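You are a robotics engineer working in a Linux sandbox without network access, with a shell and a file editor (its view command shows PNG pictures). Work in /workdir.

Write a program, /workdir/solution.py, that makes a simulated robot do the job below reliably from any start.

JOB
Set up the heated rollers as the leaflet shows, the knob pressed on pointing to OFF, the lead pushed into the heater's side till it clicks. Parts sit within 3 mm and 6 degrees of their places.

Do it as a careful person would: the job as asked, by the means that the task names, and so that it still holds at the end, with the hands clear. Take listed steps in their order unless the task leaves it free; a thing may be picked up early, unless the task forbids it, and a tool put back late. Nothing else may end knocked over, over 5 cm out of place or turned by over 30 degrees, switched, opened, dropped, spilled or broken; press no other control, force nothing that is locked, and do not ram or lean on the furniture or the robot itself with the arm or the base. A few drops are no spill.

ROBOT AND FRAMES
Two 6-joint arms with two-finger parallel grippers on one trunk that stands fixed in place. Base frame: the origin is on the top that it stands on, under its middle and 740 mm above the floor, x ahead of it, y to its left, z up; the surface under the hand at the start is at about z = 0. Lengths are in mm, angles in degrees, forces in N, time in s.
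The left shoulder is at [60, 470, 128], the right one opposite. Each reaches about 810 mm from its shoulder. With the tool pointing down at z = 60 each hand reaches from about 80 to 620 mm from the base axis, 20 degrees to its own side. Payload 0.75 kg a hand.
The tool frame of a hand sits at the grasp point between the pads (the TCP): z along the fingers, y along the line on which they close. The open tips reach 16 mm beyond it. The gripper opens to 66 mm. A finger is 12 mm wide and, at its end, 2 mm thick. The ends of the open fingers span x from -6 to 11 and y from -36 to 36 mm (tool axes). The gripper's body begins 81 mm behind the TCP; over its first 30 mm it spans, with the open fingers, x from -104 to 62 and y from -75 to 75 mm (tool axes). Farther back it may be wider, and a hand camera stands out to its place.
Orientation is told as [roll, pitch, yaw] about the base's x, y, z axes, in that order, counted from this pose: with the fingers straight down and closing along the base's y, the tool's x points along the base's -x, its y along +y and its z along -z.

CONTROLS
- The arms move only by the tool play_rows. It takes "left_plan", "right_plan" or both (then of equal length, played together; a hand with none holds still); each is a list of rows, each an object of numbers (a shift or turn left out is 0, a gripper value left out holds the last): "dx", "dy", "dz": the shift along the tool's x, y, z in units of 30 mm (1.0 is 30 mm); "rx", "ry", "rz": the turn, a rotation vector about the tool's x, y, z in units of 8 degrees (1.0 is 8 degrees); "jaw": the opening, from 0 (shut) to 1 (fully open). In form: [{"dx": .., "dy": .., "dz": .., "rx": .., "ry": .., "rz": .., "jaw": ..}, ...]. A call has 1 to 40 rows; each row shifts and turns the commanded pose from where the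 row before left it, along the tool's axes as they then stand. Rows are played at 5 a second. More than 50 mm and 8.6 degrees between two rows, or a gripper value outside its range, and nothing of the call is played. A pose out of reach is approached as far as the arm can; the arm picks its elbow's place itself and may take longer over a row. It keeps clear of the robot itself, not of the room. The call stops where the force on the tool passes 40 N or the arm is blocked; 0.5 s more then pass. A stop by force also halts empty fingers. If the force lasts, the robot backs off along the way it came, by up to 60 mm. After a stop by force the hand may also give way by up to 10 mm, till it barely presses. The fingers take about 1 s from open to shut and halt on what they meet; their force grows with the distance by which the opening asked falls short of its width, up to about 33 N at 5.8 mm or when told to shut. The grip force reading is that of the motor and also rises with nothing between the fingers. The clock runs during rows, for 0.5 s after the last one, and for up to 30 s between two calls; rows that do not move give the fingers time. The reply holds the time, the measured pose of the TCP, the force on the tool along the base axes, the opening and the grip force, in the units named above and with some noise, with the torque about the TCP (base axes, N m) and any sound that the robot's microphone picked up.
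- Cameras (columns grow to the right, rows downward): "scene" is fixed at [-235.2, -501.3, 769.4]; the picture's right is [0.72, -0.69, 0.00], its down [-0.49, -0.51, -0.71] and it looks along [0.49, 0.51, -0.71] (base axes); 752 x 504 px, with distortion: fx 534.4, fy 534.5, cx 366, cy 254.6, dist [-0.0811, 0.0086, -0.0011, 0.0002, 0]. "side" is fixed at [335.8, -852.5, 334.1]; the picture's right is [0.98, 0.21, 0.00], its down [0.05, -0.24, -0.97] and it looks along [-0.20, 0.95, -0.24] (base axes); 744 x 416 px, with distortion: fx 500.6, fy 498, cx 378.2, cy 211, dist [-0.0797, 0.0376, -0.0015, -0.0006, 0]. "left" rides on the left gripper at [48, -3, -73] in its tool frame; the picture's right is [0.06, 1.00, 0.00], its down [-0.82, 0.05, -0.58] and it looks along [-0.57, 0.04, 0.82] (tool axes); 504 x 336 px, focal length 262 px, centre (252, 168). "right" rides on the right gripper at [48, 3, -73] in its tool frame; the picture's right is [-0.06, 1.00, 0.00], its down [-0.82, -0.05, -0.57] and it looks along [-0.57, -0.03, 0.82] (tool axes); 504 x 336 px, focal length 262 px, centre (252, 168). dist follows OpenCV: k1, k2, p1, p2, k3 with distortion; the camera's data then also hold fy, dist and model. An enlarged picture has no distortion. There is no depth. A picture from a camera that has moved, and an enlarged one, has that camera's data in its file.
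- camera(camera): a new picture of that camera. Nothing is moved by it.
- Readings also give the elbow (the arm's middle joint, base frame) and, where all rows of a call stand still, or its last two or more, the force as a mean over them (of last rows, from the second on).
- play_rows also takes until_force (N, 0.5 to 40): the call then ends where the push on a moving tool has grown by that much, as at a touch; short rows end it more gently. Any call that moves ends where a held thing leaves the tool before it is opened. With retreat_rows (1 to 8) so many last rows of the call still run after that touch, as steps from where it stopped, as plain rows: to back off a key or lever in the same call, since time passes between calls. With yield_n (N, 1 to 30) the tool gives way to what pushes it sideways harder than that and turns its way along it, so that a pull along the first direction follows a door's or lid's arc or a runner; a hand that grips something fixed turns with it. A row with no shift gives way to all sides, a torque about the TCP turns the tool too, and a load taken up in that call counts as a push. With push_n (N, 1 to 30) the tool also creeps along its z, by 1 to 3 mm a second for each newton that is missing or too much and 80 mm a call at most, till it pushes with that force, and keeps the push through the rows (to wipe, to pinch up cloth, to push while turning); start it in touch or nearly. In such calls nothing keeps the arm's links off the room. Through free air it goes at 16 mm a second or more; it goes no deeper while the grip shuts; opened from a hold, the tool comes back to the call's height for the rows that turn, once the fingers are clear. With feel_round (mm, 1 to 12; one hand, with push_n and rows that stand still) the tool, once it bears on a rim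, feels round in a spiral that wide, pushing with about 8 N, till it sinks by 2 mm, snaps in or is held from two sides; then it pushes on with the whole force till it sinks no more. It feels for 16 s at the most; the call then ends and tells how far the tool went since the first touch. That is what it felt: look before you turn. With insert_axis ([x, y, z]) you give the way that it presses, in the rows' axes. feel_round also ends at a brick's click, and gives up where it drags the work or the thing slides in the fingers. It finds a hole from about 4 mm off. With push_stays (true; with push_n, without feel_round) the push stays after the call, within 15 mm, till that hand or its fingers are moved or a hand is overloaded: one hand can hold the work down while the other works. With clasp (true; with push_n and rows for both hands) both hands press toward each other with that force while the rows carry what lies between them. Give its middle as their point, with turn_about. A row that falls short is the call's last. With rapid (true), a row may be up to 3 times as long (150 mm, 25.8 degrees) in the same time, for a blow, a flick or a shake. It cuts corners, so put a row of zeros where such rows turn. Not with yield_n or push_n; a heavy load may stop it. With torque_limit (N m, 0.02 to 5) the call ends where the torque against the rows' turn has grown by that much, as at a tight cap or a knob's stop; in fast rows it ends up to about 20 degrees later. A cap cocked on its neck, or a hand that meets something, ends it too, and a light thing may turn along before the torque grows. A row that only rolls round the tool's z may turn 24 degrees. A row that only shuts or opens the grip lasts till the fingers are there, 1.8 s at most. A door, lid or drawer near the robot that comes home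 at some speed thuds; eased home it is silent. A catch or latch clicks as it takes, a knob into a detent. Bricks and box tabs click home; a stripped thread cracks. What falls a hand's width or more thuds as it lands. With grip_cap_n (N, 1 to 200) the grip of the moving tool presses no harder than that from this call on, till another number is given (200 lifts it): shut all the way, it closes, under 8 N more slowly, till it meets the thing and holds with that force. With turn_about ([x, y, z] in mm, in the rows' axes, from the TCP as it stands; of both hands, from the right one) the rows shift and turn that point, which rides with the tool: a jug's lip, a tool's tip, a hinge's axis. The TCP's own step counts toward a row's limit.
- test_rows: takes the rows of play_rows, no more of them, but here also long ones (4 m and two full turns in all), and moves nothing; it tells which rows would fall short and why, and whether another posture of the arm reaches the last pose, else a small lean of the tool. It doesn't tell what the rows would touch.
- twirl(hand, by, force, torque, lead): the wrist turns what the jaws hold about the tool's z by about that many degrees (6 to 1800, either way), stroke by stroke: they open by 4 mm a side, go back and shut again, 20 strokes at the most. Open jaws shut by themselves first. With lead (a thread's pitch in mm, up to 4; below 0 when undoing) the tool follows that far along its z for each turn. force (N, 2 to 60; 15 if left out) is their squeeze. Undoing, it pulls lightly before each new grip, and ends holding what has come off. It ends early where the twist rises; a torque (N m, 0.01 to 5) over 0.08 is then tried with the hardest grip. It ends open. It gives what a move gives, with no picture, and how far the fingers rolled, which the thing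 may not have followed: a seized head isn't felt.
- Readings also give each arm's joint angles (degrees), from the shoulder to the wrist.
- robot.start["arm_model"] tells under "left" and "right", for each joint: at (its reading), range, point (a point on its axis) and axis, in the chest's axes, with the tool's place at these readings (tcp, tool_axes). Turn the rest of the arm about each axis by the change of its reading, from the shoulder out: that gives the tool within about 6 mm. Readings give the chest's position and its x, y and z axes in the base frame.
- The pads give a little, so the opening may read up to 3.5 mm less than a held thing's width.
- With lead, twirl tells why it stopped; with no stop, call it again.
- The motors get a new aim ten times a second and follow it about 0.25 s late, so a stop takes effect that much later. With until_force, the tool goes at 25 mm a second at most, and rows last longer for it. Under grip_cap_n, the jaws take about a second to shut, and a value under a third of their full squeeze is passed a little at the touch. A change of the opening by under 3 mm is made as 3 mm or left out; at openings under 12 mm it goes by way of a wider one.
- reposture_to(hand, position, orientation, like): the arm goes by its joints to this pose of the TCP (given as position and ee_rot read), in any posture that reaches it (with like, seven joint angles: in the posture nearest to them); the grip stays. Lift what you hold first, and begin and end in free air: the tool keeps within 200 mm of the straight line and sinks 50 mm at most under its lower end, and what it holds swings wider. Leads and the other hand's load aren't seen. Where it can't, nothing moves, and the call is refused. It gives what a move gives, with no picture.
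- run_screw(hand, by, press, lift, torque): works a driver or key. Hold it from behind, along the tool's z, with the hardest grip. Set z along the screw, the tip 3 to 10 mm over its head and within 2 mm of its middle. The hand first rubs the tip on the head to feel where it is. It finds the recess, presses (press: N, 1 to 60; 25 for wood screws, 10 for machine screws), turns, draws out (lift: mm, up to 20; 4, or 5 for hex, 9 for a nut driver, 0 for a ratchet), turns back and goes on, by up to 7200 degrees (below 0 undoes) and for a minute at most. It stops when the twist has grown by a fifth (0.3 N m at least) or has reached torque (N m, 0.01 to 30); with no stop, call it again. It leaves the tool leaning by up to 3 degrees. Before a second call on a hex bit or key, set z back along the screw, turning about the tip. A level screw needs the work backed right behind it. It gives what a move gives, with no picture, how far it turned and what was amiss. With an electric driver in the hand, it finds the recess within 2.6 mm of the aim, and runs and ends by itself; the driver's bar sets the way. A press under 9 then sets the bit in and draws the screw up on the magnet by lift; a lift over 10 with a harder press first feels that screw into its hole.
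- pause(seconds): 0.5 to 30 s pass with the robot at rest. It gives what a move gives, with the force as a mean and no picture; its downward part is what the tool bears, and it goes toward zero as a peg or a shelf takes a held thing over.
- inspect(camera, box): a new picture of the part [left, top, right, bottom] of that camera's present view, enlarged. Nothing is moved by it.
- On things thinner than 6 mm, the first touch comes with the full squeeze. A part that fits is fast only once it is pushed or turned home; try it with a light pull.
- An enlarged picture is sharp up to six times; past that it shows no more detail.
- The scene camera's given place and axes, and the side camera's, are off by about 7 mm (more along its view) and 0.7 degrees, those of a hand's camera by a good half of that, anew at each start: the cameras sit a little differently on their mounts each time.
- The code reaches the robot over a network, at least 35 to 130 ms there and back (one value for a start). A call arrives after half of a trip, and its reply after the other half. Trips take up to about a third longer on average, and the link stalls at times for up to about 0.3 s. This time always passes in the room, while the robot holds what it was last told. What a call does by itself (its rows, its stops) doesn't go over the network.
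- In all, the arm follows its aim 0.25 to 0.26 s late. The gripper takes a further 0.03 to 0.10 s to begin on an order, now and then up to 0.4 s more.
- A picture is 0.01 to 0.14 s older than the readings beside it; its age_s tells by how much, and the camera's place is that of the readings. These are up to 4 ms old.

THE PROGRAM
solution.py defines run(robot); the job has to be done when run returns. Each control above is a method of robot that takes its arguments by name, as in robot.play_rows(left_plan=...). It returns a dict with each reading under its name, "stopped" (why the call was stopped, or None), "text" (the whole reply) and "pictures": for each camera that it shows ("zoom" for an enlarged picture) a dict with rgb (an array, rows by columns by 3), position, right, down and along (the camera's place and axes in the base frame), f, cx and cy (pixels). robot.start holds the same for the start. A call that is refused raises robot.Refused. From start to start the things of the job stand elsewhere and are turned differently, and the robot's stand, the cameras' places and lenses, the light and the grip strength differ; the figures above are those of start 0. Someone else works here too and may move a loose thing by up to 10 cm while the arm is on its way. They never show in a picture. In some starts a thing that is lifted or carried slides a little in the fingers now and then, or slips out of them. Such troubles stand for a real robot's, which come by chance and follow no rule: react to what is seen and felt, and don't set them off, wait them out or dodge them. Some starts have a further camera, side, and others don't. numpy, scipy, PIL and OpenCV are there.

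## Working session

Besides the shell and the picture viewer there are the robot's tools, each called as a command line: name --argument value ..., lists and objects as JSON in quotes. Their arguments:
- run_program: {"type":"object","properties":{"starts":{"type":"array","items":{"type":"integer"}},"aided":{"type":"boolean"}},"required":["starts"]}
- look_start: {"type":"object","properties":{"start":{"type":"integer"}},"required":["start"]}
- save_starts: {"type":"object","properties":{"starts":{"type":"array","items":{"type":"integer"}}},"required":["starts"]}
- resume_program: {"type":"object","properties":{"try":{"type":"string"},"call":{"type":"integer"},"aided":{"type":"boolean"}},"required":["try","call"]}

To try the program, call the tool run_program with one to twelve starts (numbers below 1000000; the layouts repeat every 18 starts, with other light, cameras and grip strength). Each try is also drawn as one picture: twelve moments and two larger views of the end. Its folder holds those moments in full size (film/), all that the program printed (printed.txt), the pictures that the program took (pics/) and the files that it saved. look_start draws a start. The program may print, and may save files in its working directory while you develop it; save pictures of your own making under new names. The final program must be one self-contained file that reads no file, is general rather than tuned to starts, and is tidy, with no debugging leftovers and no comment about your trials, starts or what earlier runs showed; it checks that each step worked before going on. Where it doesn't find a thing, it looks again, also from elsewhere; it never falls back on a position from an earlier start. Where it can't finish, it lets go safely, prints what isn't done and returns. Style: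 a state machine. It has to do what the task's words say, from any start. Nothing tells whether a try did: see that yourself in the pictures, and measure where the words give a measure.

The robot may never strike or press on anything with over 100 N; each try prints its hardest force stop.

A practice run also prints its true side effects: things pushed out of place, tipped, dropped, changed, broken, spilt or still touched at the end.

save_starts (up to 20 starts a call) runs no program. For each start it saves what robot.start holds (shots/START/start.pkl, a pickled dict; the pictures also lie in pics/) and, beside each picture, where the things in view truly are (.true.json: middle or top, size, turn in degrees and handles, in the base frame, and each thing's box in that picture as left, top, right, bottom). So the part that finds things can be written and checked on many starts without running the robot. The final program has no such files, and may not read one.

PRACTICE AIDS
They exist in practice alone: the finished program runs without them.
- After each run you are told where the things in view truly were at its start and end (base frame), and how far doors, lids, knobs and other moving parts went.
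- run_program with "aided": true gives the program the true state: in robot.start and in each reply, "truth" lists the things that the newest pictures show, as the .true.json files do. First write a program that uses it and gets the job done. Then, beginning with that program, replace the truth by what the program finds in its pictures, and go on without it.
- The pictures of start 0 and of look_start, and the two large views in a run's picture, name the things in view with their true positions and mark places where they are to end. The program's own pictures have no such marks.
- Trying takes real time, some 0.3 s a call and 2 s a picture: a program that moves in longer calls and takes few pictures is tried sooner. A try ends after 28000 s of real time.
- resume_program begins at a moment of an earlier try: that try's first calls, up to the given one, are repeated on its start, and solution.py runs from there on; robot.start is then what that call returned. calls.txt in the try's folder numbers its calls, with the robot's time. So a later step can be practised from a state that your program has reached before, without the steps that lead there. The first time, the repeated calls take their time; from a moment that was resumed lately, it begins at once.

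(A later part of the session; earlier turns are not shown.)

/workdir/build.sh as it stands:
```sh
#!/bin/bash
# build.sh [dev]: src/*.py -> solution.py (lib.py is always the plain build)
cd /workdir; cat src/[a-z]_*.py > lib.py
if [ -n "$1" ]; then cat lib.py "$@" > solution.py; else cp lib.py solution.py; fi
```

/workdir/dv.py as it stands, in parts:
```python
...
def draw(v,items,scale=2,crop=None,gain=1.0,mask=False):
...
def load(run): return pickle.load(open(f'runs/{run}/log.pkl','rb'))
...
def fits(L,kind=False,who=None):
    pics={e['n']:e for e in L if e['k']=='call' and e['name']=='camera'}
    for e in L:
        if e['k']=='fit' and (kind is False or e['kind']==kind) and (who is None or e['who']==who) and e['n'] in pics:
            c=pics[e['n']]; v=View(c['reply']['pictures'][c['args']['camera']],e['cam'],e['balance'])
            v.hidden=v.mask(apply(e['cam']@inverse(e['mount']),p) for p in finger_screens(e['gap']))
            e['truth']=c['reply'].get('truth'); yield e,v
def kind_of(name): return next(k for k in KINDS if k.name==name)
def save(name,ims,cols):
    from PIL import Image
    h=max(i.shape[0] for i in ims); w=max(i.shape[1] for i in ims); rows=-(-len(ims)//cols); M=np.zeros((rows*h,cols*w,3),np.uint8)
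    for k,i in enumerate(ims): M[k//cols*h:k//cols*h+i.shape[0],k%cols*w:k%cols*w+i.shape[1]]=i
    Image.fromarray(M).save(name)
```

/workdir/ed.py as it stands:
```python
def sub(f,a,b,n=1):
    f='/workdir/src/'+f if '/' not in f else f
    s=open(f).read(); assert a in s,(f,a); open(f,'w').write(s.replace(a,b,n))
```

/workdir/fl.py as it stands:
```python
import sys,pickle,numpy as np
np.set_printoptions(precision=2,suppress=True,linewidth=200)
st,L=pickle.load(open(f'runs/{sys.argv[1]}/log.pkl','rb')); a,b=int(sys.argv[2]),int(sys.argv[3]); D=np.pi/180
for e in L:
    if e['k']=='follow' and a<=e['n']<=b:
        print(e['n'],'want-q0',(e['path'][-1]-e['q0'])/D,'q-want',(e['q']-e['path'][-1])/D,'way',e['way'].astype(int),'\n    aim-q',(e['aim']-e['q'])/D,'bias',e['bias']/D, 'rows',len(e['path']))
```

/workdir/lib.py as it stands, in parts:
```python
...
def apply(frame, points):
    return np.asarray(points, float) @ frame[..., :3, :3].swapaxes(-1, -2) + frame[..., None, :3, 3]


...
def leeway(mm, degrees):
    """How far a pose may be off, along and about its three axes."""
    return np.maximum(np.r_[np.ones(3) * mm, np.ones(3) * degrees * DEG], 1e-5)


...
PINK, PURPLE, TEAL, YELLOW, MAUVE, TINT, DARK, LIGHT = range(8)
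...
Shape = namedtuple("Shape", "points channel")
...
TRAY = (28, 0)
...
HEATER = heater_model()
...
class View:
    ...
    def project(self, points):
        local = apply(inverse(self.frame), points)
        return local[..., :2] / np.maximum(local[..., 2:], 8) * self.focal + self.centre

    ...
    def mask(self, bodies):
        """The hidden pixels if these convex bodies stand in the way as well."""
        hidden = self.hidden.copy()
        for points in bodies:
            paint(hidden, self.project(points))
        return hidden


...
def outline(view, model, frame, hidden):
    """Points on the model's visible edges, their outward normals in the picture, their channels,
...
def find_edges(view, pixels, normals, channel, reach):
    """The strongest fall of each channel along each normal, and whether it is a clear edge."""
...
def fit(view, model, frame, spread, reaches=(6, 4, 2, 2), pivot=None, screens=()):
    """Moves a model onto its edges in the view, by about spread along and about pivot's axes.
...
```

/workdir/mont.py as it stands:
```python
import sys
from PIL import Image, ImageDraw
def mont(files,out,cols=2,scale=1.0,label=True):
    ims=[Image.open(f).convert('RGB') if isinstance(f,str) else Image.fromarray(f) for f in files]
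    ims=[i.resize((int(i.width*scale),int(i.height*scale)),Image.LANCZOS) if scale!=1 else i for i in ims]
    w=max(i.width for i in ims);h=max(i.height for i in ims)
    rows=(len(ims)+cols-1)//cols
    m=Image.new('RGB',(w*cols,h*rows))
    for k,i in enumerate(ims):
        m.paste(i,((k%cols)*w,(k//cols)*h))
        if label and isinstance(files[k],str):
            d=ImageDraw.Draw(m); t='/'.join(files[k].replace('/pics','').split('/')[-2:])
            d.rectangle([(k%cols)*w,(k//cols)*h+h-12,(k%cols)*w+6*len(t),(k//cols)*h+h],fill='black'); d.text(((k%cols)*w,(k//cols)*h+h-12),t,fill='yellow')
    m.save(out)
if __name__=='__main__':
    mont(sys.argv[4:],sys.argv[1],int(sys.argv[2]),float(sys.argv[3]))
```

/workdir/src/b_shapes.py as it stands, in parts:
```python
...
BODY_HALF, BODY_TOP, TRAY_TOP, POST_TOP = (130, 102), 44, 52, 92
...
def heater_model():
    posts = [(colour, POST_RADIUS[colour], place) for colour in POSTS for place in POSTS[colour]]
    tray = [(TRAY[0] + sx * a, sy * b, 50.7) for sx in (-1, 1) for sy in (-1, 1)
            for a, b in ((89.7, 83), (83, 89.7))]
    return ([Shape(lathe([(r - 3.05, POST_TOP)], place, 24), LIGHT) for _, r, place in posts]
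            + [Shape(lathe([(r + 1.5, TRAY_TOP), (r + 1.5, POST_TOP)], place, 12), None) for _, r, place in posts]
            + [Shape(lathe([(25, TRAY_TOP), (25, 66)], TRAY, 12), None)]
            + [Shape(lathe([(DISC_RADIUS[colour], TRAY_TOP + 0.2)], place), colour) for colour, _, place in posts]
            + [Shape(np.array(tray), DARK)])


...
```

```bash
cd /workdir && n=$(grep -n '^[0-9]* [0-9]*    knob \[' runs/014_start0/log.txt | head -1 | cut -d: -f1); tail -n +$n runs/014_start0/log.txt | cut -c1-170 | head -125
```

```text
330 494    knob [-217.8 209.6 0.0] seat 0 left cost 6.9 tilt 15 q [-74.3 43.6 55.6 11.7 73.0 -49.4]
330 494 APPROACH
334 506     sight_heater sup 0.00 n 0 at tool [0.0 0.0 0.0 0.0 0.0 0.0]
334 506     sight_parts knob sup 1.00 seen 1.00 [-0.6 -1.2 -0.1 -0.0 0.0 1.1] T-me [-0.6 0.6 0.1] tilt 0 yaw 0
336 508     sight_heater sup 0.00 n 0 at tool [0.0 0.0 0.0 0.0 0.0 0.0]
336 508     sight_parts knob sup 0.97 seen 1.00 [0.9 -0.3 -0.4 -0.0 0.0 -0.6] T-me [-1.5 0.9 0.4] tilt 0 yaw 1
336 508 GRIP
341 515       gap 28.6 32.9
342 516       mv to goal [-110.8 259.0 -34.7] lag [-0.4 0.8 -2.2]
343 516     fit_held knob sup 0.92 seen 0.72 [0.2 0.3 -0.3 -0.0 -0.0 -0.0] T-me [-1.4 0.7 1.0] tilt 0 yaw 1
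343 516     sight_heater sup 0.00 n 0 at tool [0.0 0.0 0.0 0.0 0.0 0.0]
343 516 CARRY
344 523       mv to goal [-0.5 -1.2 82.9] lag [-0.5 -1.2 -0.1]
345 523     fit_held knob sup 0.85 seen 0.72 [-0.0 0.1 -0.0 0.0 0.0 0.0] T-me [1.5 -0.9 0.1] tilt 0 yaw 1
345 523     sight_heater sup 0.65 n 101 at tool [-7.1 -0.7 3.4 -0.1 -0.4 -0.1]
346 525       mv to goal [-0.0 -0.0 85.1] lag [-0.0 -0.0 2.1]
346 525 ALIGN
347 527       mv to goal [-0.7 -1.0 26.8] lag [-0.7 -1.0 0.8]
348 527     fit_held knob sup 0.87 seen 0.72 [-0.1 -0.0 0.1 -0.0 0.0 0.0] T-me [-2.2 0.0 0.1] tilt 0 yaw 1
348 527     sight_heater sup 0.61 n 73 at tool [-1.8 -0.0 -0.7 -0.0 0.1 0.1]
349 528       mv to goal [-0.2 -0.8 18.0] lag [-0.2 -0.8 1.0]
350 530       mv to goal [0.1 0.8 10.8] lag [0.1 0.7 -2.7]
351 531       mv to goal [0.4 0.9 13.4] lag [0.4 0.9 -0.1]
352 532       mv to goal [-0.4 -1.8 13.1] lag [-0.4 -1.8 -0.4]
353 533       mv to goal [-0.6 2.2 13.2] lag [-0.6 2.2 -0.3]
354 534       mv to goal [0.4 -0.6 15.1] lag [0.4 -0.6 1.6]
355 536       push to goal [1.3 -0.7 10.3] lag [1.3 -0.7 5.3] rot [-0.4 -0.5 -0.0] F [0.0 -3.5 13.0] 
355 536 PRESS
356 537       push to goal [1.2 -0.7 10.3] lag [1.2 -0.7 3.0] rot [-0.5 -0.4 0.0] F [-0.5 1.9 9.2] [-0.0 -0.0 -5.0]
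357 539       push to goal [1.3 -0.7 10.3] lag [1.3 -0.7 3.0] rot [-0.3 -0.3 -0.0] F [-0.7 -0.8 14.9] [-0.0 -0.0 -10.0]
357 539    SETBACK Setback('the knob does not click home')
357 539 RECOVER
358 540       push to goal [1.2 -0.8 10.3] lag [-0.1 -0.1 0.0] rot [-0.0 0.0 -0.0] F [-0.7 3.9 2.4] 
359 542       push to goal [1.1 -0.1 21.2] lag [-0.1 0.8 -0.8] rot [0.1 -0.1 -0.1] F [-0.1 -0.8 -4.9] 
360 542 CARRY
361 545       mv to goal [0.0 -0.2 81.7] lag [0.0 -0.2 -1.3]
362 545     fit_held knob sup 0.85 seen 0.72 [0.0 0.0 0.0 0.0 -0.0 -0.0] T-me [-3.0 -0.9 -0.7] tilt 0 yaw 1
362 545     sight_heater sup 0.73 n 83 at tool [0.7 0.2 -0.3 -0.1 -0.3 0.0]
363 546       mv to goal [0.5 -0.5 82.3] lag [0.5 -0.5 -0.7]
363 546 ALIGN
364 548       mv to goal [1.2 2.3 22.2] lag [1.2 2.3 -3.8]
365 548     fit_held knob sup 0.75 seen 0.72 [-0.1 0.0 0.0 0.0 0.0 -0.0] T-me [-3.1 0.8 -0.2] tilt 0 yaw 1
365 548     sight_heater sup 0.59 n 69 at tool [-1.5 -0.4 -0.0 -0.1 0.1 0.1]
366 550       mv to goal [-0.9 -0.2 20.2] lag [-0.9 -0.2 3.2]
367 551       mv to goal [0.7 -0.1 14.7] lag [0.7 -0.1 1.2]
368 553       push to goal [2.1 -0.5 9.0] lag [2.1 -0.5 4.0] rot [-0.3 -0.2 0.1] F [1.6 -2.4 6.6] 
368 553 PRESS
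369 555       push to goal [3.6 -0.1 3.1] lag [3.6 -0.1 -2.8] rot [-0.2 -0.4 0.0] F [2.7 -4.6 4.5] [-0.0 -0.0 -5.0]
370 556       push to goal [3.6 -0.4 1.5] lag [3.6 -0.4 1.3] rot [-0.4 -0.4 -0.0] F [0.4 2.4 12.2] [-0.0 -0.0 -10.0]
371 558       HEARD ['heard: snap'] None
371 558       push to goal [3.8 -0.4 0.5] lag [3.8 -0.4 1.5] rot [-0.5 -0.4 -0.0] F [2.3 -0.2 13.0] [-0.0 -0.0 -15.0]
371 558 RELEASE
372 559       push to goal [3.6 -0.5 0.4] lag [-0.2 -0.1 -0.1] rot [-0.0 0.0 -0.0] F [2.3 -7.2 10.2] 
375 564 CHECK
376 564     sight_heater sup 0.66 n 123 at tool [-1.5 -0.4 -1.7 0.2 -0.9 0.3]
376 564     is_seated sup 0.90 n 18 at tool [3.4 -0.4 0.0 0.0 0.0 0.6]
376 564    SETBACK Setback('the knob is not seen in its place')
376 564 RECOVER
379 566     sight_heater sup 0.67 n 123 at tool [-1.2 -0.4 -1.3 0.2 -0.8 0.2]
379 566     sight_parts knob sup 0.83 seen 1.00 [-0.3 0.2 -0.0 0.0 0.0 -0.6] T-me [-3.4 0.1 -0.5] tilt 0 yaw 2
379 566 SEARCH
379 566 CHOOSE
379 566    knob [-103.5 -50.2 44.5] seat 0 right cost 0.8 tilt 0 q [63.2 19.2 95.4 5.7 63.8 -24.1]
379 566 APPROACH
383 579     sight_heater sup 0.77 n 129 at tool [-1.5 1.6 0.9 -0.6 -0.3 -0.2]
383 579     sight_parts knob sup 0.75 seen 1.00 [-2.6 0.3 0.0 0.0 -0.0 2.0] T-me [-0.9 -0.0 -0.5] tilt 0 yaw -0
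385 581     sight_heater sup 0.51 n 86 at tool [-1.0 0.8 -1.0 -0.3 -0.1 -0.1]
385 581     sight_parts knob sup 0.71 seen 1.00 [-0.2 0.2 0.1 -0.0 -0.0 0.2] T-me [-0.7 -0.3 -0.6] tilt 0 yaw -0
385 581 GRIP
390 587       gap 29.1 32.7
390 587 ALIGN
391 589       mv to goal [3.5 -3.1 10.1] lag [3.5 -3.1 -15.9]
392 589     fit_held knob sup 0.60 seen 0.70 [0.0 0.2 0.0 -0.0 -0.0 0.0] T-me [-0.5 0.7 -1.1] tilt 2 yaw 0
392 589     sight_heater sup 0.72 n 29 at tool [2.4 -0.3 3.0 -0.2 -0.3 0.4]
393 591       mv to goal [3.2 -2.7 8.7] lag [3.2 -2.7 -8.3]
394 592       mv to goal [3.1 -3.0 7.8] lag [3.1 -3.0 -5.7]
395 594       mv to goal [3.0 -2.5 8.5] lag [3.0 -2.5 -5.0]
396 595       mv to goal [2.9 -2.5 9.7] lag [2.9 -2.5 -3.8]
397 596       mv to goal [2.3 -1.1 10.2] lag [2.3 -1.1 -3.3]
398 597       mv to goal [1.9 -0.6 9.8] lag [1.9 -0.6 -3.7]
399 599       push to goal [0.8 -1.0 6.9] lag [0.8 -1.0 1.9] rot [0.1 0.1 -0.7] F [6.0 1.2 -11.7] 
399 599 PRESS
400 601       push to goal [0.2 -0.9 4.4] lag [0.2 -0.9 0.5] rot [0.2 0.0 -0.6] F [6.4 5.5 -11.9] [-0.0 -0.0 -5.0]
401 602       push to goal [-0.7 -1.5 1.4] lag [-0.7 -1.5 0.1] rot [-0.1 0.1 -0.5] F [2.1 -5.7 -8.5] [-0.0 -0.0 -10.0]
402 604       push to goal [-0.7 -1.4 1.4] lag [-0.7 -1.4 2.4] rot [-0.1 0.0 -0.6] F [0.8 -7.1 -1.4] [-0.0 -0.0 -15.0]
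403 605       push to goal [-0.7 -1.5 1.3] lag [-0.7 -1.5 2.3] rot [-0.2 0.0 -0.7] F [1.8 -6.1 2.6] [-0.0 -0.0 -20.0]
404 606       push to goal [-0.7 -1.4 1.2] lag [-0.7 -1.4 2.2] rot [-0.2 0.0 -0.8] F [1.0 -5.2 8.7] [-0.0 -0.0 -25.0]
405 608       push to goal [-0.8 -1.4 1.2] lag [-0.8 -1.4 2.2] rot [-0.1 0.0 -1.0] F [3.3 -2.1 12.2] [-0.0 -0.0 -30.0]
406 610       push to goal [-0.7 -1.4 1.2] lag [-0.7 -1.4 2.2] rot [-0.1 0.1 -1.1] F [2.1 -3.8 14.7] [-0.0 -0.0 -35.0]
406 610    SETBACK Setback('the knob does not click home')
406 610 RECOVER
407 611       push to goal [-0.7 -1.4 1.6] lag [0.0 0.0 0.4] rot [0.0 -0.0 -0.1] F [4.4 1.4 -13.6] 
408 613       push to goal [0.4 -4.3 10.9] lag [1.1 -2.9 -11.1] rot [-1.3 0.7 -0.4] F [11.6 12.7 -22.7] 
409 614 CARRY
410 616       HEARD ['stops so far: 1, the hardest at 40 N', 'stopped in row 7 (right hand): the force on the tool passed its limit at 40 N (the readings are from after t
410 616       mv to goal [1.5 -22.3 29.6] lag [1.5 -2.3 -53.4]
410 616    SETBACK Setback('the right arm was stopped: stopped in row 7 (right hand): the force on the tool passed its limit at 40 N (the readings are from after the stop
410 616 RECOVER
411 617       HEARD ['stops so far: 1, the hardest at 40 N'] None
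411 617       push to goal [1.3 -22.4 29.1] lag [-0.2 -0.1 -0.5] rot [0.0 0.0 0.0] F [-0.7 -1.1 -7.8] 
412 618 CARRY
413 621       HEARD ['stops so far: 2, the hardest at 40 N', 'stopped in row 7 (right hand): the force on the tool passed its limit at 40 N (the readings are from after t
413 621       mv to goal [-6.3 -26.5 26.7] lag [-6.4 -6.5 -56.3]
413 621    SETBACK Setback('the right arm was stopped: stopped in row 7 (right hand): the force on the tool passed its limit at 40 N (the readings are from after the stop
413 621 RECOVER
414 622       HEARD ['stops so far: 2, the hardest at 40 N'] None
414 622       push to goal [-6.7 -26.3 25.9] lag [-0.3 0.2 -0.8] rot [0.0 0.0 0.0] F [-0.6 0.6 -8.0] 
415 623 CARRY
416 625       HEARD ['stops so far: 2, the hardest at 40 N', 'stopped in row 5 (right hand): the held thing left the tool; the commanded pose is now the measured one'] st
416 625       mv to goal [-1.0 -20.8 83.1] lag [-1.0 -0.8 0.1]
416 625    SETBACK Setback('the right arm was stopped: stopped in row 5 (right hand): the held thing left the tool; the commanded pose is now the measured one')
416 625 RECOVER
417 626       HEARD ['stops so far: 2, the hardest at 40 N'] None
417 626       push to goal [-1.1 -20.9 83.2] lag [-0.1 -0.1 0.1] rot [-0.1 -0.0 -0.0] F [-1.5 -1.7 -2.0] 
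417 626     FORGET knob [-107.0 10.0 127.0]
418 627       HEARD ['stops so far: 2, the hardest at 40 N'] None
419 630       HEARD ['stops so far: 2, the hardest at 40 N'] None
420 630       HEARD ['stops so far: 2, the hardest at 40 N'] None
422 631     sight_heater sup 0.09 n 16 at tool [1.8 -2.0 2.2 -0.1 -0.6 0.5]
422 631     find_heater sup 0.78 n 205 at tool [-3.7 0.5 0.6 -0.3 -0.3 -0.6]
422 631     HEATER MOVED [-13.3 -22.3 0.0 0.0 0.0 5.4]
422 631 SEARCH
423 634       HEARD ['stops so far: 2, the hardest at 40 N'] None
424 634     sight_heater sup 0.97 n 217 at tool [0.1 0.9 1.4 -0.3 0.1 -0.1]
424 634     sight_heater sup 0.97 n 217 at tool [-0.1 0.1 0.0 -0.0 -0.0 -0.1]
```

```bash
cd /workdir && cat dv.py
```

```text
import pickle, numpy as np, cv2, sys
from lib import *
from mont import mont
np.set_printoptions(precision=2,suppress=True,linewidth=200)
def draw(v,items,scale=2,crop=None,gain=1.0,mask=False):
    im=np.clip(v.image*gain,0,255).astype(np.uint8)
    if mask:
        e=cv2.morphologyEx(v.hidden,cv2.MORPH_GRADIENT,np.ones((2,2),np.uint8))>0; im[e]=(0,120,255)
    im=cv2.resize(im,None,fx=scale,fy=scale,interpolation=cv2.INTER_CUBIC)
    for it in items:
        model,frame=it[:2]
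        pts,n,ch,_=outline(v,model,frame,v.mask(it[2] if len(it)>2 else ()))
        if not len(pts): continue
        px=v.project(apply(frame,pts)); e,ok=find_edges(v,px,n,ch,2); ok&=length(e-px)<1
        for u,o in zip(px,ok):
            x,y=np.round((u+.5)*scale-.5).astype(int); im[y:y+1+(scale>1),x:x+1+(scale>1)]=(0,255,0) if o else (255,0,0)
    if crop: im=im[crop[1]*scale:crop[3]*scale,crop[0]*scale:crop[2]*scale]
    return im
def read_pose(r,h): return pose(r[h+'_position'],Rotation.from_euler('xyz',r[h+'_ee_rot'],degrees=True).as_matrix()@np.diag([-1.,1,-1]))
def cam_pose(p): return pose(p['position'],Rotation.from_matrix(np.c_[p['right'],p['down'],p['along']]).as_matrix())
NAMES={'large heated roller':'large roller','medium heated roller':'medium roller','small heated roller':'small roller','pin cup':'pin cup','heat knob':'knob','clear cover':'cover','lead connector':'lead'}
class Fake:
    def __init__(s,st): s.start=st
def load(run): return pickle.load(open(f'runs/{run}/log.pkl','rb'))
def shots(L):
    last=None
    for e in L:
        if e['k']!='call': continue
        if 'time' in e['reply']: last=e['reply']
        if e['name']=='camera': h=e['args']['camera']; yield h,e['reply']['pictures'][h],last,e
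def layout(s):
    import json,glob; T={}
    for f in glob.glob(f'shots/{s%18}/pics/*.true.json'):
        for t in json.load(open(f))['things']: T[t['name'],tuple(t['centre'])]=t
    return list(T.values())

def fits(L,kind=False,who=None):
    pics={e['n']:e for e in L if e['k']=='call' and e['name']=='camera'}
    for e in L:
        if e['k']=='fit' and (kind is False or e['kind']==kind) and (who is None or e['who']==who) and e['n'] in pics:
            c=pics[e['n']]; v=View(c['reply']['pictures'][c['args']['camera']],e['cam'],e['balance'])
            v.hidden=v.mask(apply(e['cam']@inverse(e['mount']),p) for p in finger_screens(e['gap']))
            e['truth']=c['reply'].get('truth'); yield e,v
def kind_of(name): return next(k for k in KINDS if k.name==name)
def save(name,ims,cols):
    from PIL import Image
    h=max(i.shape[0] for i in ims); w=max(i.shape[1] for i in ims); rows=-(-len(ims)//cols); M=np.zeros((rows*h,cols*w,3),np.uint8)
    for k,i in enumerate(ims): M[k//cols*h:k//cols*h+i.shape[0],k%cols*w:k%cols*w+i.shape[1]]=i
    Image.fromarray(M).save(name)
```

```bash
cd /workdir && cat > sh.py <<'E'
from dv import *
# sh.py RUN n1,n2.. [who] -> v/a.png : overlays of logged fits
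st,L=load(sys.argv[1]); ns=[int(x) for x in sys.argv[2].split(',')]; who=sys.argv[3] if len(sys.argv)>3 else 'sight_heater'
ims={}
for e,v in fits(L,who=who):
    if e['n'] in ns and e['n'] not in ims:
        model=kind_of(e['kind']).model if e['kind'] else e.get('model',HEATER)
        ims[e['n']]=draw(v,[(model,e['out'][0],e['screens'])],2)
save('v/a.png',list(ims.values()),2)
E
python sh.py 014_start0 345,348,362,376
```

```text
(no output)
```

View /workdir/v/a.png

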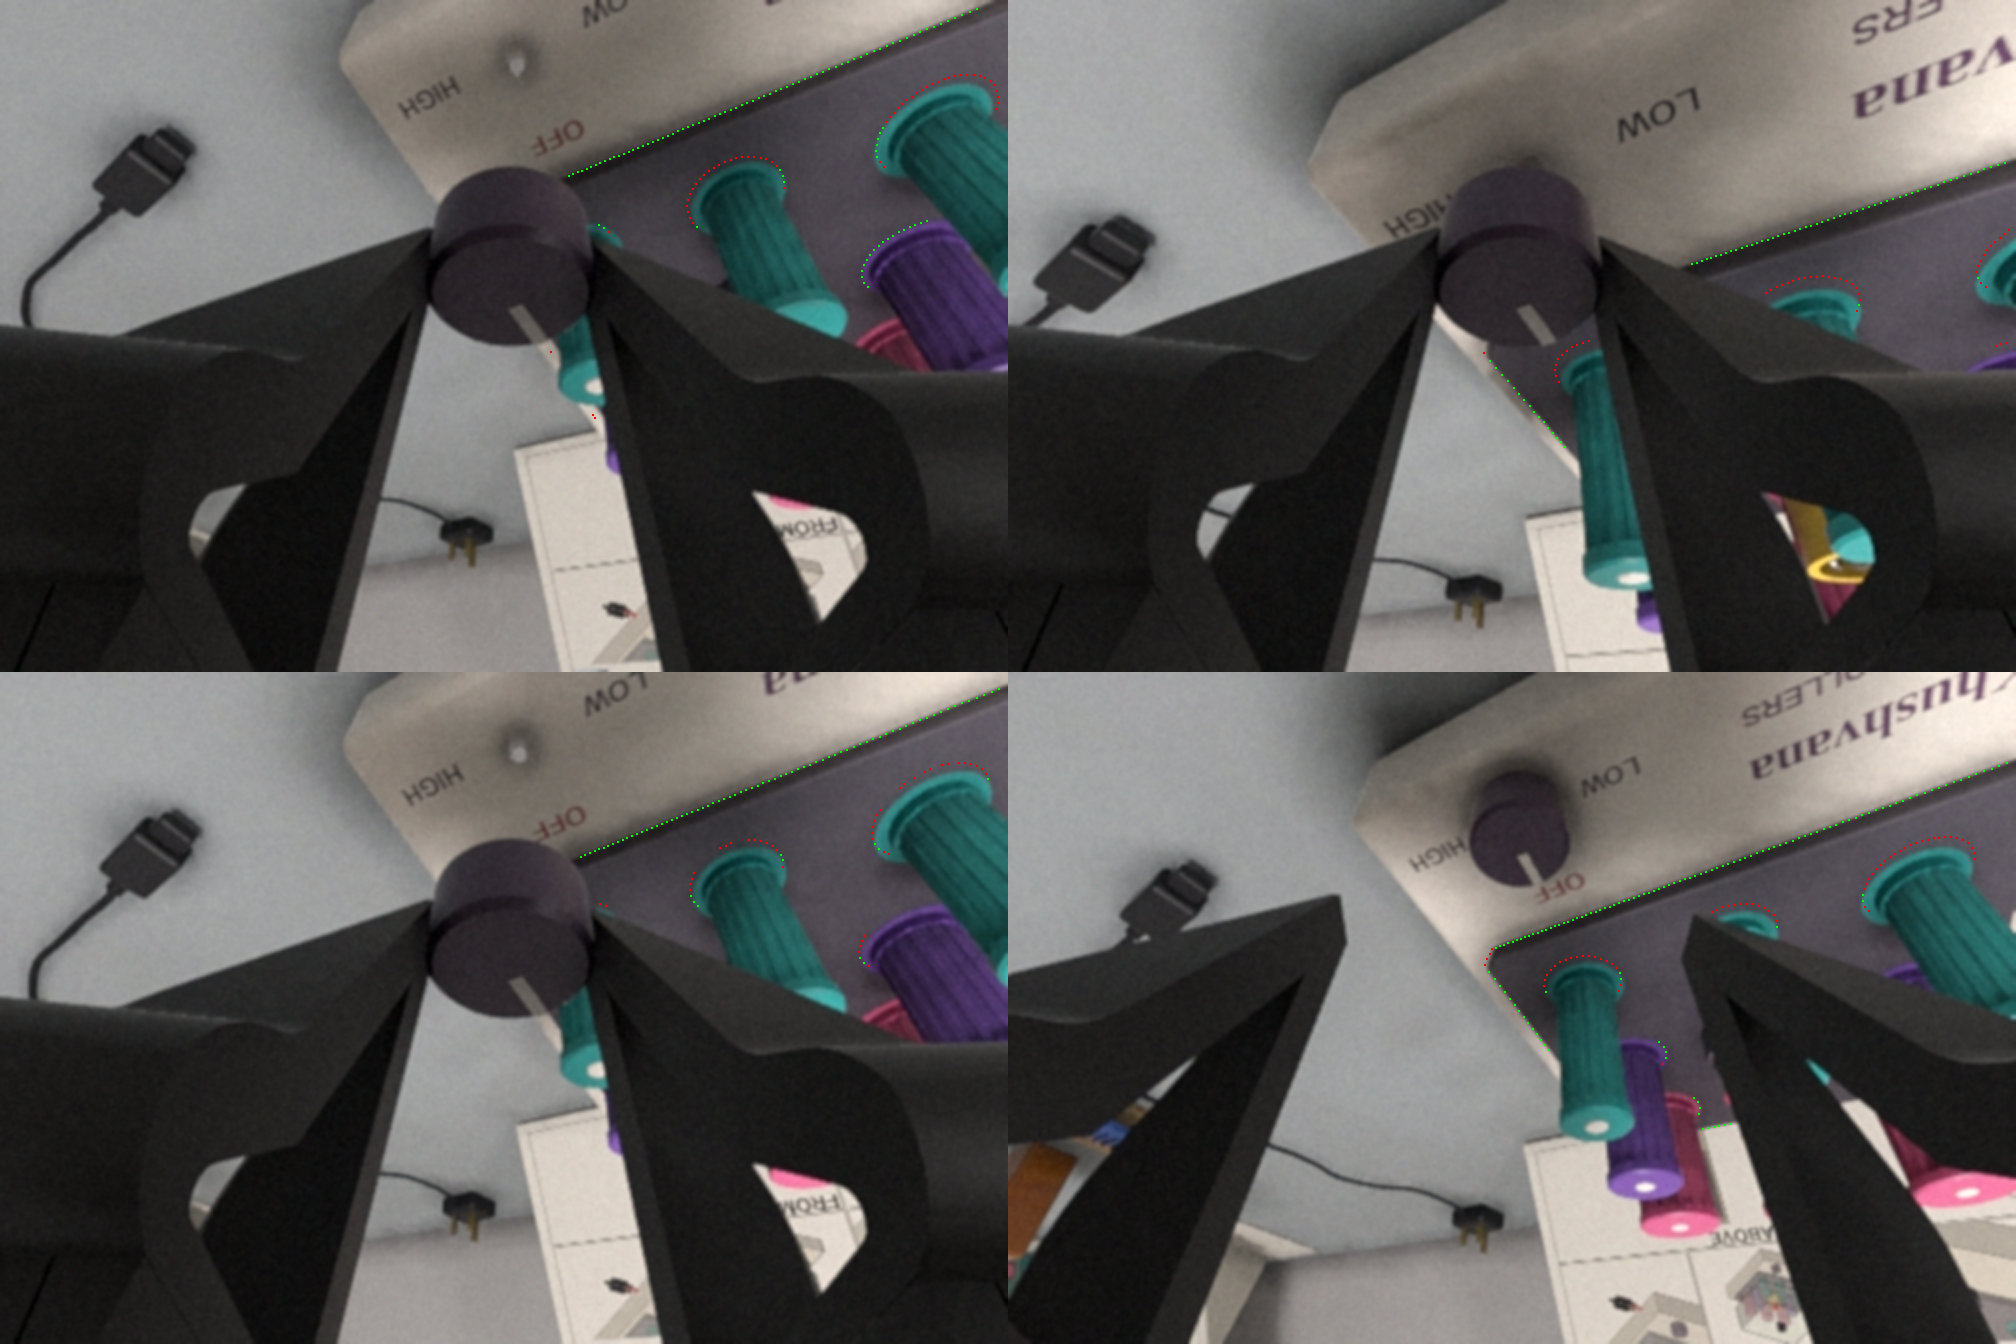

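```bash
cd /workdir && cat > w1.py <<'E'
from dv import *
import glob
def model(hb,cb,ht=89.7,ct=83):
    tray=[(TRAY[0]+sx*a,sy*b,z) for sx in(-1,1) for sy in(-1,1) for z,h,c in((50.7,ht,ct),(44,hb,cb)) for a,b in((h,c),(c,h))]
    return HEATER[:-1]+[Shape(np.array(tray),DARK)]
data=[]
for run in ['014_start0','014_start12','014_start9','014_start2']:
    st,L=load(run); seen=set()
    cov=[e['n'] for e in L if e['k']=='fit' and e['kind']=='cover' and e['who']=='fit_held']; cov=cov[0] if cov else 380
    for e,v in fits(L,who='sight_heater'):
        if e['n'] in seen or e['n']>=cov or e['out'][4]<60: continue
        seen.add(e['n']); c=v.frame[:3,3]
        if abs(c[0]-28)>100 or abs(c[1])>100: data.append((run,e,v))
    del L
print(len(data))
for name,M in [('old',HEATER)]+[((hb,cb),model(hb,cb)) for hb,cb in((88.5,82),(89.2,83),(89.7,83),(90.2,83))]:
    S=[];N=[]
    for run,e,v in data:
        f=fit(v,M,e['frame'],leeway(4,.8),(8,5,3,2,2),v.frame,e['screens']); S.append(f.support)
        pts,n,ch,_=outline(v,M,f.frame,v.mask(e['screens'])); px=v.project(apply(f.frame,pts)); ed,ok=find_edges(v,px,n,ch,2)
        m=((ed-px)*n).sum(1); sel=ok&(ch==DARK)&(pts[:,2]<45)
        if sel.sum()>10: N.append(np.median(m[sel]))
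    print(name,np.mean(S),np.percentile(S,[5,10,25,50]),np.mean(N) if N else '',len(N))
E
OMP_NUM_THREADS=1 python w1.py
```

```text
98
old 0.829369585279594 [0.54 0.58 0.66 0.89]  0
(88.5, 82) 0.9405388060978704 [0.81 0.84 0.91 0.96] 0.07848878023040054 41
(89.2, 83) 0.9501717381099368 [0.82 0.85 0.92 0.98] -0.03555457069438296 73
(89.7, 83) 0.9414410279285169 [0.81 0.84 0.91 0.97] -0.10792397590893357 83
(90.2, 83) 0.916644200115524 [0.79 0.82 0.89 0.93] -0.19423172775370465 83
```

```bash
cd /workdir && python - <<'E'
from ed import sub
sub('b_shapes.py','''    tray = [(TRAY[0] + sx * a, sy * b, 50.7) for sx in (-1, 1) for sy in (-1, 1)
            for a, b in ((89.7, 83), (83, 89.7))]
''','''    tray = [(TRAY[0] + sx * a, sy * b, z) for sx in (-1, 1) for sy in (-1, 1)
            for z, half in ((50.7, 89.7), (BODY_TOP, 89.2)) for a, b in ((half, 83), (83, half))]
''')
E
./build.sh
n=$(grep -n '^[0-9]* [0-9]*    cover \[' runs/014_start7/log.txt | head -1 | cut -d: -f1); tail -n +$n runs/014_start7/log.txt | cut -c1-150 | sed -n '12,50p'; grep -h -B1 -A1 "is_seated" runs/014_start*/log.txt | grep -B1 -E "RESULT (cover|lead|knob)|cover is not" | grep -v '^--' | paste - - | awk '{print $4,$5,$6,$7,$10,$11,$12,$15,$18,$19,$20,$22,$23,$24}' | sort -k10,10 | uniq | head -50
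```

```text
330 506     sight_heater sup 0.00 n 0 at tool [0.0 0.0 0.0 0.0 0.0 0.0]
330 506 CARRY
331 511       mv to goal [-1.3 -0.9 81.5] lag [-1.3 -0.9 -1.5]
332 511     fit_held cover sup 0.53 seen 0.58 [-0.1 -0.2 0.0 -0.0 0.0 -0.0] T-me [-2.7 1.1 0.4] tilt 0 yaw -0
332 511     sight_heater sup 0.74 n 63 at tool [1.6 0.3 -0.5 -0.1 -0.1 0.0]
333 513       mv to goal [2.2 -0.4 87.6] lag [2.2 -0.4 4.5]
333 513 ALIGN
334 515       mv to goal [-1.7 0.6 21.6] lag [-1.7 0.6 -2.4]
335 515     fit_held cover sup 0.40 seen 0.59 [-0.0 0.1 0.0 -0.0 0.0 0.0] T-me [-1.5 0.8 0.4] tilt 1 yaw -0
335 515     sight_heater sup 0.62 n 88 at tool [1.1 0.2 -0.4 -0.2 0.2 -0.1]
336 517       mv to goal [-0.3 0.9 14.5] lag [-0.3 0.9 -0.5]
337 518       mv to goal [0.0 0.6 9.8] lag [0.0 0.6 -1.7]
337 518 WIGGLE
338 520       push to goal [0.5 -0.0 1.9] lag [0.5 -0.0 -0.6] rot [-0.0 0.0 -0.1] F [1.2 -1.6 1.5] 
339 521       push to goal [1.1 -1.3 -0.2] lag [1.1 -1.3 1.8] rot [-0.2 -0.1 -0.1] F [2.9 -4.5 9.5] 
340 522       push to goal [1.3 -1.5 -0.3] lag [1.3 -1.5 1.7] rot [-0.3 -0.2 -0.2] F [6.7 -9.8 1.0] 
341 522     fit_held cover sup 0.55 seen 0.59 [-0.1 0.2 0.1 0.0 -0.0 -0.0] T-me [-1.0 0.1 0.3] tilt 0 yaw 0
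341 522     sight_heater sup 0.67 n 98 at tool [1.3 0.5 -0.1 -0.3 0.4 -0.3]
341 522 RELEASE
342 523       push to goal [0.9 -1.3 0.0] lag [-0.2 -0.1 0.2] rot [-0.1 0.1 0.1] F [1.6 -3.0 -3.8] 
345 528 CHECK
346 528     sight_heater sup 0.00 n 0 at tool [0.0 0.0 0.0 0.0 0.0 0.0]
346 528     is_seated sup 0.33 n 12 at tool [0.3 -0.2 -0.0 0.0 0.0 -0.2]
346 528    SETBACK Setback('the cover is not seen in its place')
346 528 RECOVER
349 530     sight_heater sup 0.00 n 0 at tool [0.0 0.0 0.0 0.0 0.0 0.0]
349 530     sight_parts cover sup 0.74 seen 0.85 [-0.1 0.8 0.4 0.1 0.0 0.5] T-me [-0.8 -0.8 -0.3] tilt 0 yaw -0
349 530 SEARCH
349 530 CHOOSE
349 530    cover [29.0 -0.4 43.8] seat 0 left cost 1.4 tilt 22 q [-54.6 26.2 71.1 1.1 62.5 10.5]
349 530 APPROACH
352 532     sight_heater sup 0.00 n 0 at tool [0.0 0.0 0.0 0.0 0.0 0.0]
352 532     sight_parts cover sup 0.67 seen 0.86 [-0.4 -1.2 0.3 -0.0 -0.1 -0.1] T-me [-0.5 0.5 -0.1] tilt 0 yaw -0
354 534     sight_heater sup 0.00 n 0 at tool [0.0 0.0 0.0 0.0 0.0 0.0]
354 534     sight_parts cover sup 0.59 seen 0.49 [-0.5 1.4 1.0 -0.2 -0.0 -0.2] T-me [-0.0 -1.0 -0.8] tilt 0 yaw -0
354 534 GRIP
359 540       gap 27.0 24.2
359 540 ALIGN
360 542       mv to goal [-0.7 1.9 18.4] lag [-0.7 1.9 -5.6]
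sup 0.26 n 11 [0.2 -0.7 0.0 -0.0] SETBACK Setback('the cover not seen in
sup 0.33 n 12 [0.3 -0.2 -0.0 -0.2] SETBACK Setback('the cover not seen in
sup 0.33 n 14 [1.2 -0.2 -0.0 -0.0] SETBACK Setback('the cover not seen in
sup 0.34 n 15 [1.6 -0.4 -0.0 0.4] SETBACK Setback('the cover not seen in
sup 0.35 n 15 [0.7 0.8 -0.0 -0.3] SETBACK Setback('the cover not seen in
sup 0.35 n 15 [1.3 -0.6 -0.0 -0.3] SETBACK Setback('the cover not seen in
sup 0.36 n 16 [2.1 -0.2 -0.0 -1.4] SETBACK Setback('the cover not seen in
sup 0.37 n 16 [1.2 0.4 -0.0 -0.3] SETBACK Setback('the cover not seen in
sup 0.39 n 17 [1.9 -0.3 -0.0 -1.0] SETBACK Setback('the cover not seen in
sup 0.39 n 17 [2.1 -0.5 -0.0 -1.1] SETBACK Setback('the cover not seen in
sup 0.39 n 17 [2.1 -0.6 -0.0 -0.0] SETBACK Setback('the cover not seen in
sup 0.40 n 17 [1.4 -0.1 -0.0 -0.6] SETBACK Setback('the cover not seen in
sup 0.41 n 18 [1.5 -0.4 -0.0 -0.2] SETBACK Setback('the cover not seen in
sup 0.43 n 19 [2.5 -0.6 -0.0 -1.2] SETBACK Setback('the cover not seen in
sup 0.44 n 19 [1.7 0.6 -0.0 -0.7] SETBACK Setback('the cover not seen in
sup 0.47 n 15 [1.5 0.4 0.0 -0.3] RESULT cover 0 [1.0 0.0 0.0]
sup 0.48 n 16 [0.5 -0.5 0.0 -0.6] RESULT cover 0 [0.0 -1.0 0.0]
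sup 0.48 n 21 [2.2 -0.7 -0.0 -0.8] RESULT cover 0 [1.0 -1.0 0.0]
sup 0.50 n 16 [-0.8 1.2 0.0 0.3] RESULT cover 0 [0.0 1.0 0.0]
sup 0.57 n 17 [0.1 2.0 0.0 -0.0] RESULT cover 0 [0.0 1.0 0.0]
sup 0.59 n 32 [-0.8 0.6 0.0 0.6] RESULT cover 0 [-1.0 1.0 0.0]
sup 0.61 n 20 [0.0 -0.4 0.0 0.6] RESULT cover 0 [0.0 0.0 0.0]
sup 0.64 n 21 [0.1 -0.1 0.0 -0.1] RESULT cover 0 [1.0 -1.0 0.0]
sup 1.00 n 20 [0.0 -0.0 0.0 1.0] RESULT knob 0 [0.0 0.0 0.0]
sup 1.00 n 20 [0.3 -0.0 0.0 0.8] RESULT knob 0 [0.0 0.0 0.0]
sup 1.00 n 20 [1.1 0.9 0.0 -1.1] RESULT knob 0 [0.0 0.0 0.0]
sup 1.00 n 20 [1.2 -0.1 0.0 0.2] RESULT knob 0 [0.0 0.0 0.0]
sup 1.00 n 20 [1.2 -0.1 0.0 0.6] RESULT knob 0 [0.0 0.0 0.0]
sup 1.00 n 20 [1.6 -0.3 0.0 1.7] RESULT knob 0 [0.0 0.0 0.0]
sup 1.00 n 20 [1.8 0.2 0.0 0.7] RESULT knob 0 [0.0 0.0 0.0]
sup 1.00 n 20 [2.5 -0.5 0.0 1.2] RESULT knob 0 [0.0 0.0 0.0]
sup 0.47 n 27 [0.1 0.4 -0.0 -0.0] RESULT lead 0 [-0.3 0.0 0.0]
sup 0.51 n 31 [0.1 -0.8 -0.0 0.0] RESULT lead 0 [-0.3 0.0 0.0]
sup 0.56 n 32 [-0.4 -0.3 -0.0 -0.4] RESULT lead 0 [-0.3 0.0 0.0]
sup 0.56 n 33 [0.5 2.9 0.1 1.2] RESULT lead 0 [-0.3 -1.0 0.0]
sup 0.60 n 37 [-0.0 -0.2 -0.0 -0.1] RESULT lead 0 [-0.3 0.0 0.0]
sup 0.61 n 37 [-0.2 -0.0 -0.0 0.1] RESULT lead 0 [-0.3 0.0 0.0]
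sup 0.65 n 40 [-0.2 -0.7 -0.0 -0.2] RESULT lead 0 [-0.3 -1.0 0.0]
sup 0.69 n 43 [-0.1 -1.3 -0.0 0.1] RESULT lead 0 [-0.3 -1.0 0.0]
```

```bash
cd /workdir && n=$(grep -n '^[0-9]* [0-9]*    lead \[' runs/014_start13/log.txt | head -1 | cut -d: -f1); tail -n +$n runs/014_start13/log.txt | cut -c1-150 | head -75
```

```text
395 629    lead [-177.1 -191.5 0.0] seat 0 right cost 4.6 tilt 22 q [59.4 18.7 106.2 18.4 38.9 -47.0]
395 629 APPROACH
399 639     sight_heater sup 0.98 n 43 at tool [0.5 0.0 -1.2 -0.1 0.0 -0.1]
399 639     sight_parts lead sup 1.00 seen 1.00 [-2.1 1.5 -0.0 -0.0 0.0 0.2] T-me [-0.0 0.2 0.0] tilt 90 yaw 0
401 642     sight_heater sup 1.00 n 46 at tool [1.5 1.0 -1.0 0.0 -0.0 -0.1]
401 642     sight_heater sup 1.00 n 46 at tool [0.3 -0.0 -0.0 -0.0 -0.0 0.0]
401 642     sight_parts lead sup 0.98 seen 1.00 [0.7 1.0 -0.2 -0.1 -0.0 0.1] T-me [-0.7 -0.8 0.2] tilt 90 yaw 0
401 642 GRIP
406 648       gap 20.7 33.2
407 649       mv to goal [-83.9 -68.5 -3.9] lag [-0.1 1.5 -0.0]
408 649     fit_held lead sup 0.89 seen 0.70 [-0.2 -1.0 -1.1 -0.1 -0.0 0.1] T-me [-0.4 -1.4 1.0] tilt 90 yaw 0
408 649     sight_heater sup 1.00 n 16 at tool [0.6 -0.2 -0.5 -0.1 -0.0 -0.1]
408 649 CARRY
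409 652       mv to goal [-0.4 -50.1 0.1] lag [-0.4 -0.1 0.1]
410 652     fit_held lead sup 0.64 seen 0.71 [-0.0 -0.0 -0.0 0.0 -0.0 0.1] T-me [-0.9 -0.8 -0.1] tilt 90 yaw 0
410 652     sight_heater sup 0.82 n 61 at tool [0.7 2.5 -1.2 0.0 0.0 -0.1]
410 652     sight_heater sup 0.82 n 61 at tool [0.1 -0.1 -0.0 0.0 -0.0 -0.0]
410 652 ALIGN
411 654       mv to goal [0.4 -27.9 -0.2] lag [0.4 0.1 -0.2]
412 654     fit_held lead sup 0.63 seen 0.71 [-0.0 0.0 -0.1 -0.0 -0.0 0.0] T-me [-0.7 0.9 -0.7] tilt 90 yaw 0
412 654     sight_heater sup 0.79 n 58 at tool [0.1 1.5 -1.0 0.2 0.1 -0.1]
413 656       mv to goal [0.9 -19.5 -1.5] lag [0.9 -0.5 -1.5]
414 657       mv to goal [0.6 -15.8 -0.2] lag [0.6 -0.3 -0.2]
415 659       push to goal [1.0 -11.1 0.6] lag [1.0 -4.1 0.6] rot [-0.6 -0.1 0.3] F [-6.7 -14.3 5.8] 
415 659 PRESS
416 660       push to goal [1.0 -11.0 0.5] lag [1.0 -2.9 0.5] rot [-0.6 -0.2 0.3] F [-2.5 -9.7 9.4] [0.0 5.0 -0.0]
417 662       push to goal [0.6 -10.7 0.4] lag [0.6 -2.7 0.4] rot [-0.5 -0.1 0.2] F [-3.4 -13.1 8.1] [0.0 10.0 -0.0]
417 662    SETBACK Setback('the lead does not click home')
417 662 RECOVER
418 663       push to goal [0.8 -10.7 0.4] lag [0.1 -0.0 -0.0] rot [-0.0 -0.1 0.3] F [-0.1 -2.3 6.0] 
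419 664       push to goal [0.0 -23.2 1.4] lag [-0.7 0.8 1.0] rot [0.1 -0.3 0.2] F [3.1 6.6 -1.3] 
420 665 CARRY
421 667       mv to goal [0.7 -49.0 0.3] lag [0.7 1.0 0.3]
422 667     fit_held lead sup 0.64 seen 0.71 [0.0 0.0 0.0 -0.0 -0.0 0.0] T-me [-0.0 1.0 -0.3] tilt 90 yaw 0
422 667     sight_heater sup 0.81 n 61 at tool [0.1 1.4 -0.7 0.1 0.1 -0.1]
422 667     sight_heater sup 0.82 n 62 at tool [0.2 0.0 -0.0 0.0 -0.0 -0.0]
422 667 ALIGN
423 669       mv to goal [-0.4 -29.0 -0.7] lag [-0.4 -1.0 -0.7]
424 669     fit_held lead sup 0.74 seen 0.71 [-0.0 0.0 -0.1 -0.0 -0.0 0.0] T-me [0.2 1.0 -0.2] tilt 90 yaw 0
424 669     sight_heater sup 0.81 n 64 at tool [0.2 1.1 -0.9 0.2 0.0 -0.0]
424 669     sight_heater sup 0.81 n 63 at tool [0.2 -0.2 -0.0 0.0 -0.0 0.0]
425 671       mv to goal [-0.3 -19.0 -0.2] lag [-0.3 0.0 -0.2]
426 672       mv to goal [-0.4 -16.0 -0.1] lag [-0.4 -0.5 -0.1]
427 674       push to goal [0.5 -11.3 0.5] lag [0.5 -4.3 0.5] rot [-0.5 0.2 0.2] F [-5.9 -13.4 4.4] 
427 674 PRESS
428 675       push to goal [0.4 -9.3 0.3] lag [0.4 -1.0 0.3] rot [-0.1 0.3 0.4] F [-5.0 -10.1 4.2] [0.0 5.0 -0.0]
429 677       push to goal [0.3 -6.6 0.3] lag [0.3 -0.3 0.3] rot [0.1 0.2 0.4] F [-6.2 -14.8 2.2] [0.0 10.0 -0.0]
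430 678       push to goal [0.5 -5.3 0.4] lag [0.5 -1.7 0.4] rot [-0.3 0.2 0.6] F [-8.3 -22.0 5.4] [0.0 15.0 -0.0]
431 680       HEARD ['heard: snap'] None
431 680       push to goal [0.2 -1.0 0.3] lag [0.2 1.3 0.3] rot [0.3 -0.2 0.3] F [-6.6 -17.9 1.0] [0.0 20.0 -0.0]
431 680 RELEASE
432 681       push to goal [0.2 -1.0 0.3] lag [-0.0 -0.0 0.0] rot [-0.1 0.0 -0.2] F [-2.4 -6.2 3.2] 
435 686 CHECK
436 686     sight_heater sup 0.98 n 42 at tool [-0.0 0.3 -1.0 0.1 -0.0 0.0]
436 686     sight_heater sup 0.98 n 42 at tool [0.1 -0.3 -0.0 0.0 -0.0 0.0]
436 686     is_seated sup 0.61 n 37 at tool [-0.2 -0.0 -0.0 0.0 -0.0 0.1]
436 686    RESULT lead 0 T-me [-0.3 0.0 0.0] tilt 90 yaw 0
436 686 CHOOSE
436 686    lead [-94.7 -119.0 16.0] seat 0 right cost 4.6 tilt 22 q [59.3 19.1 105.9 18.5 39.0 -47.3]
436 686 FINISH
```

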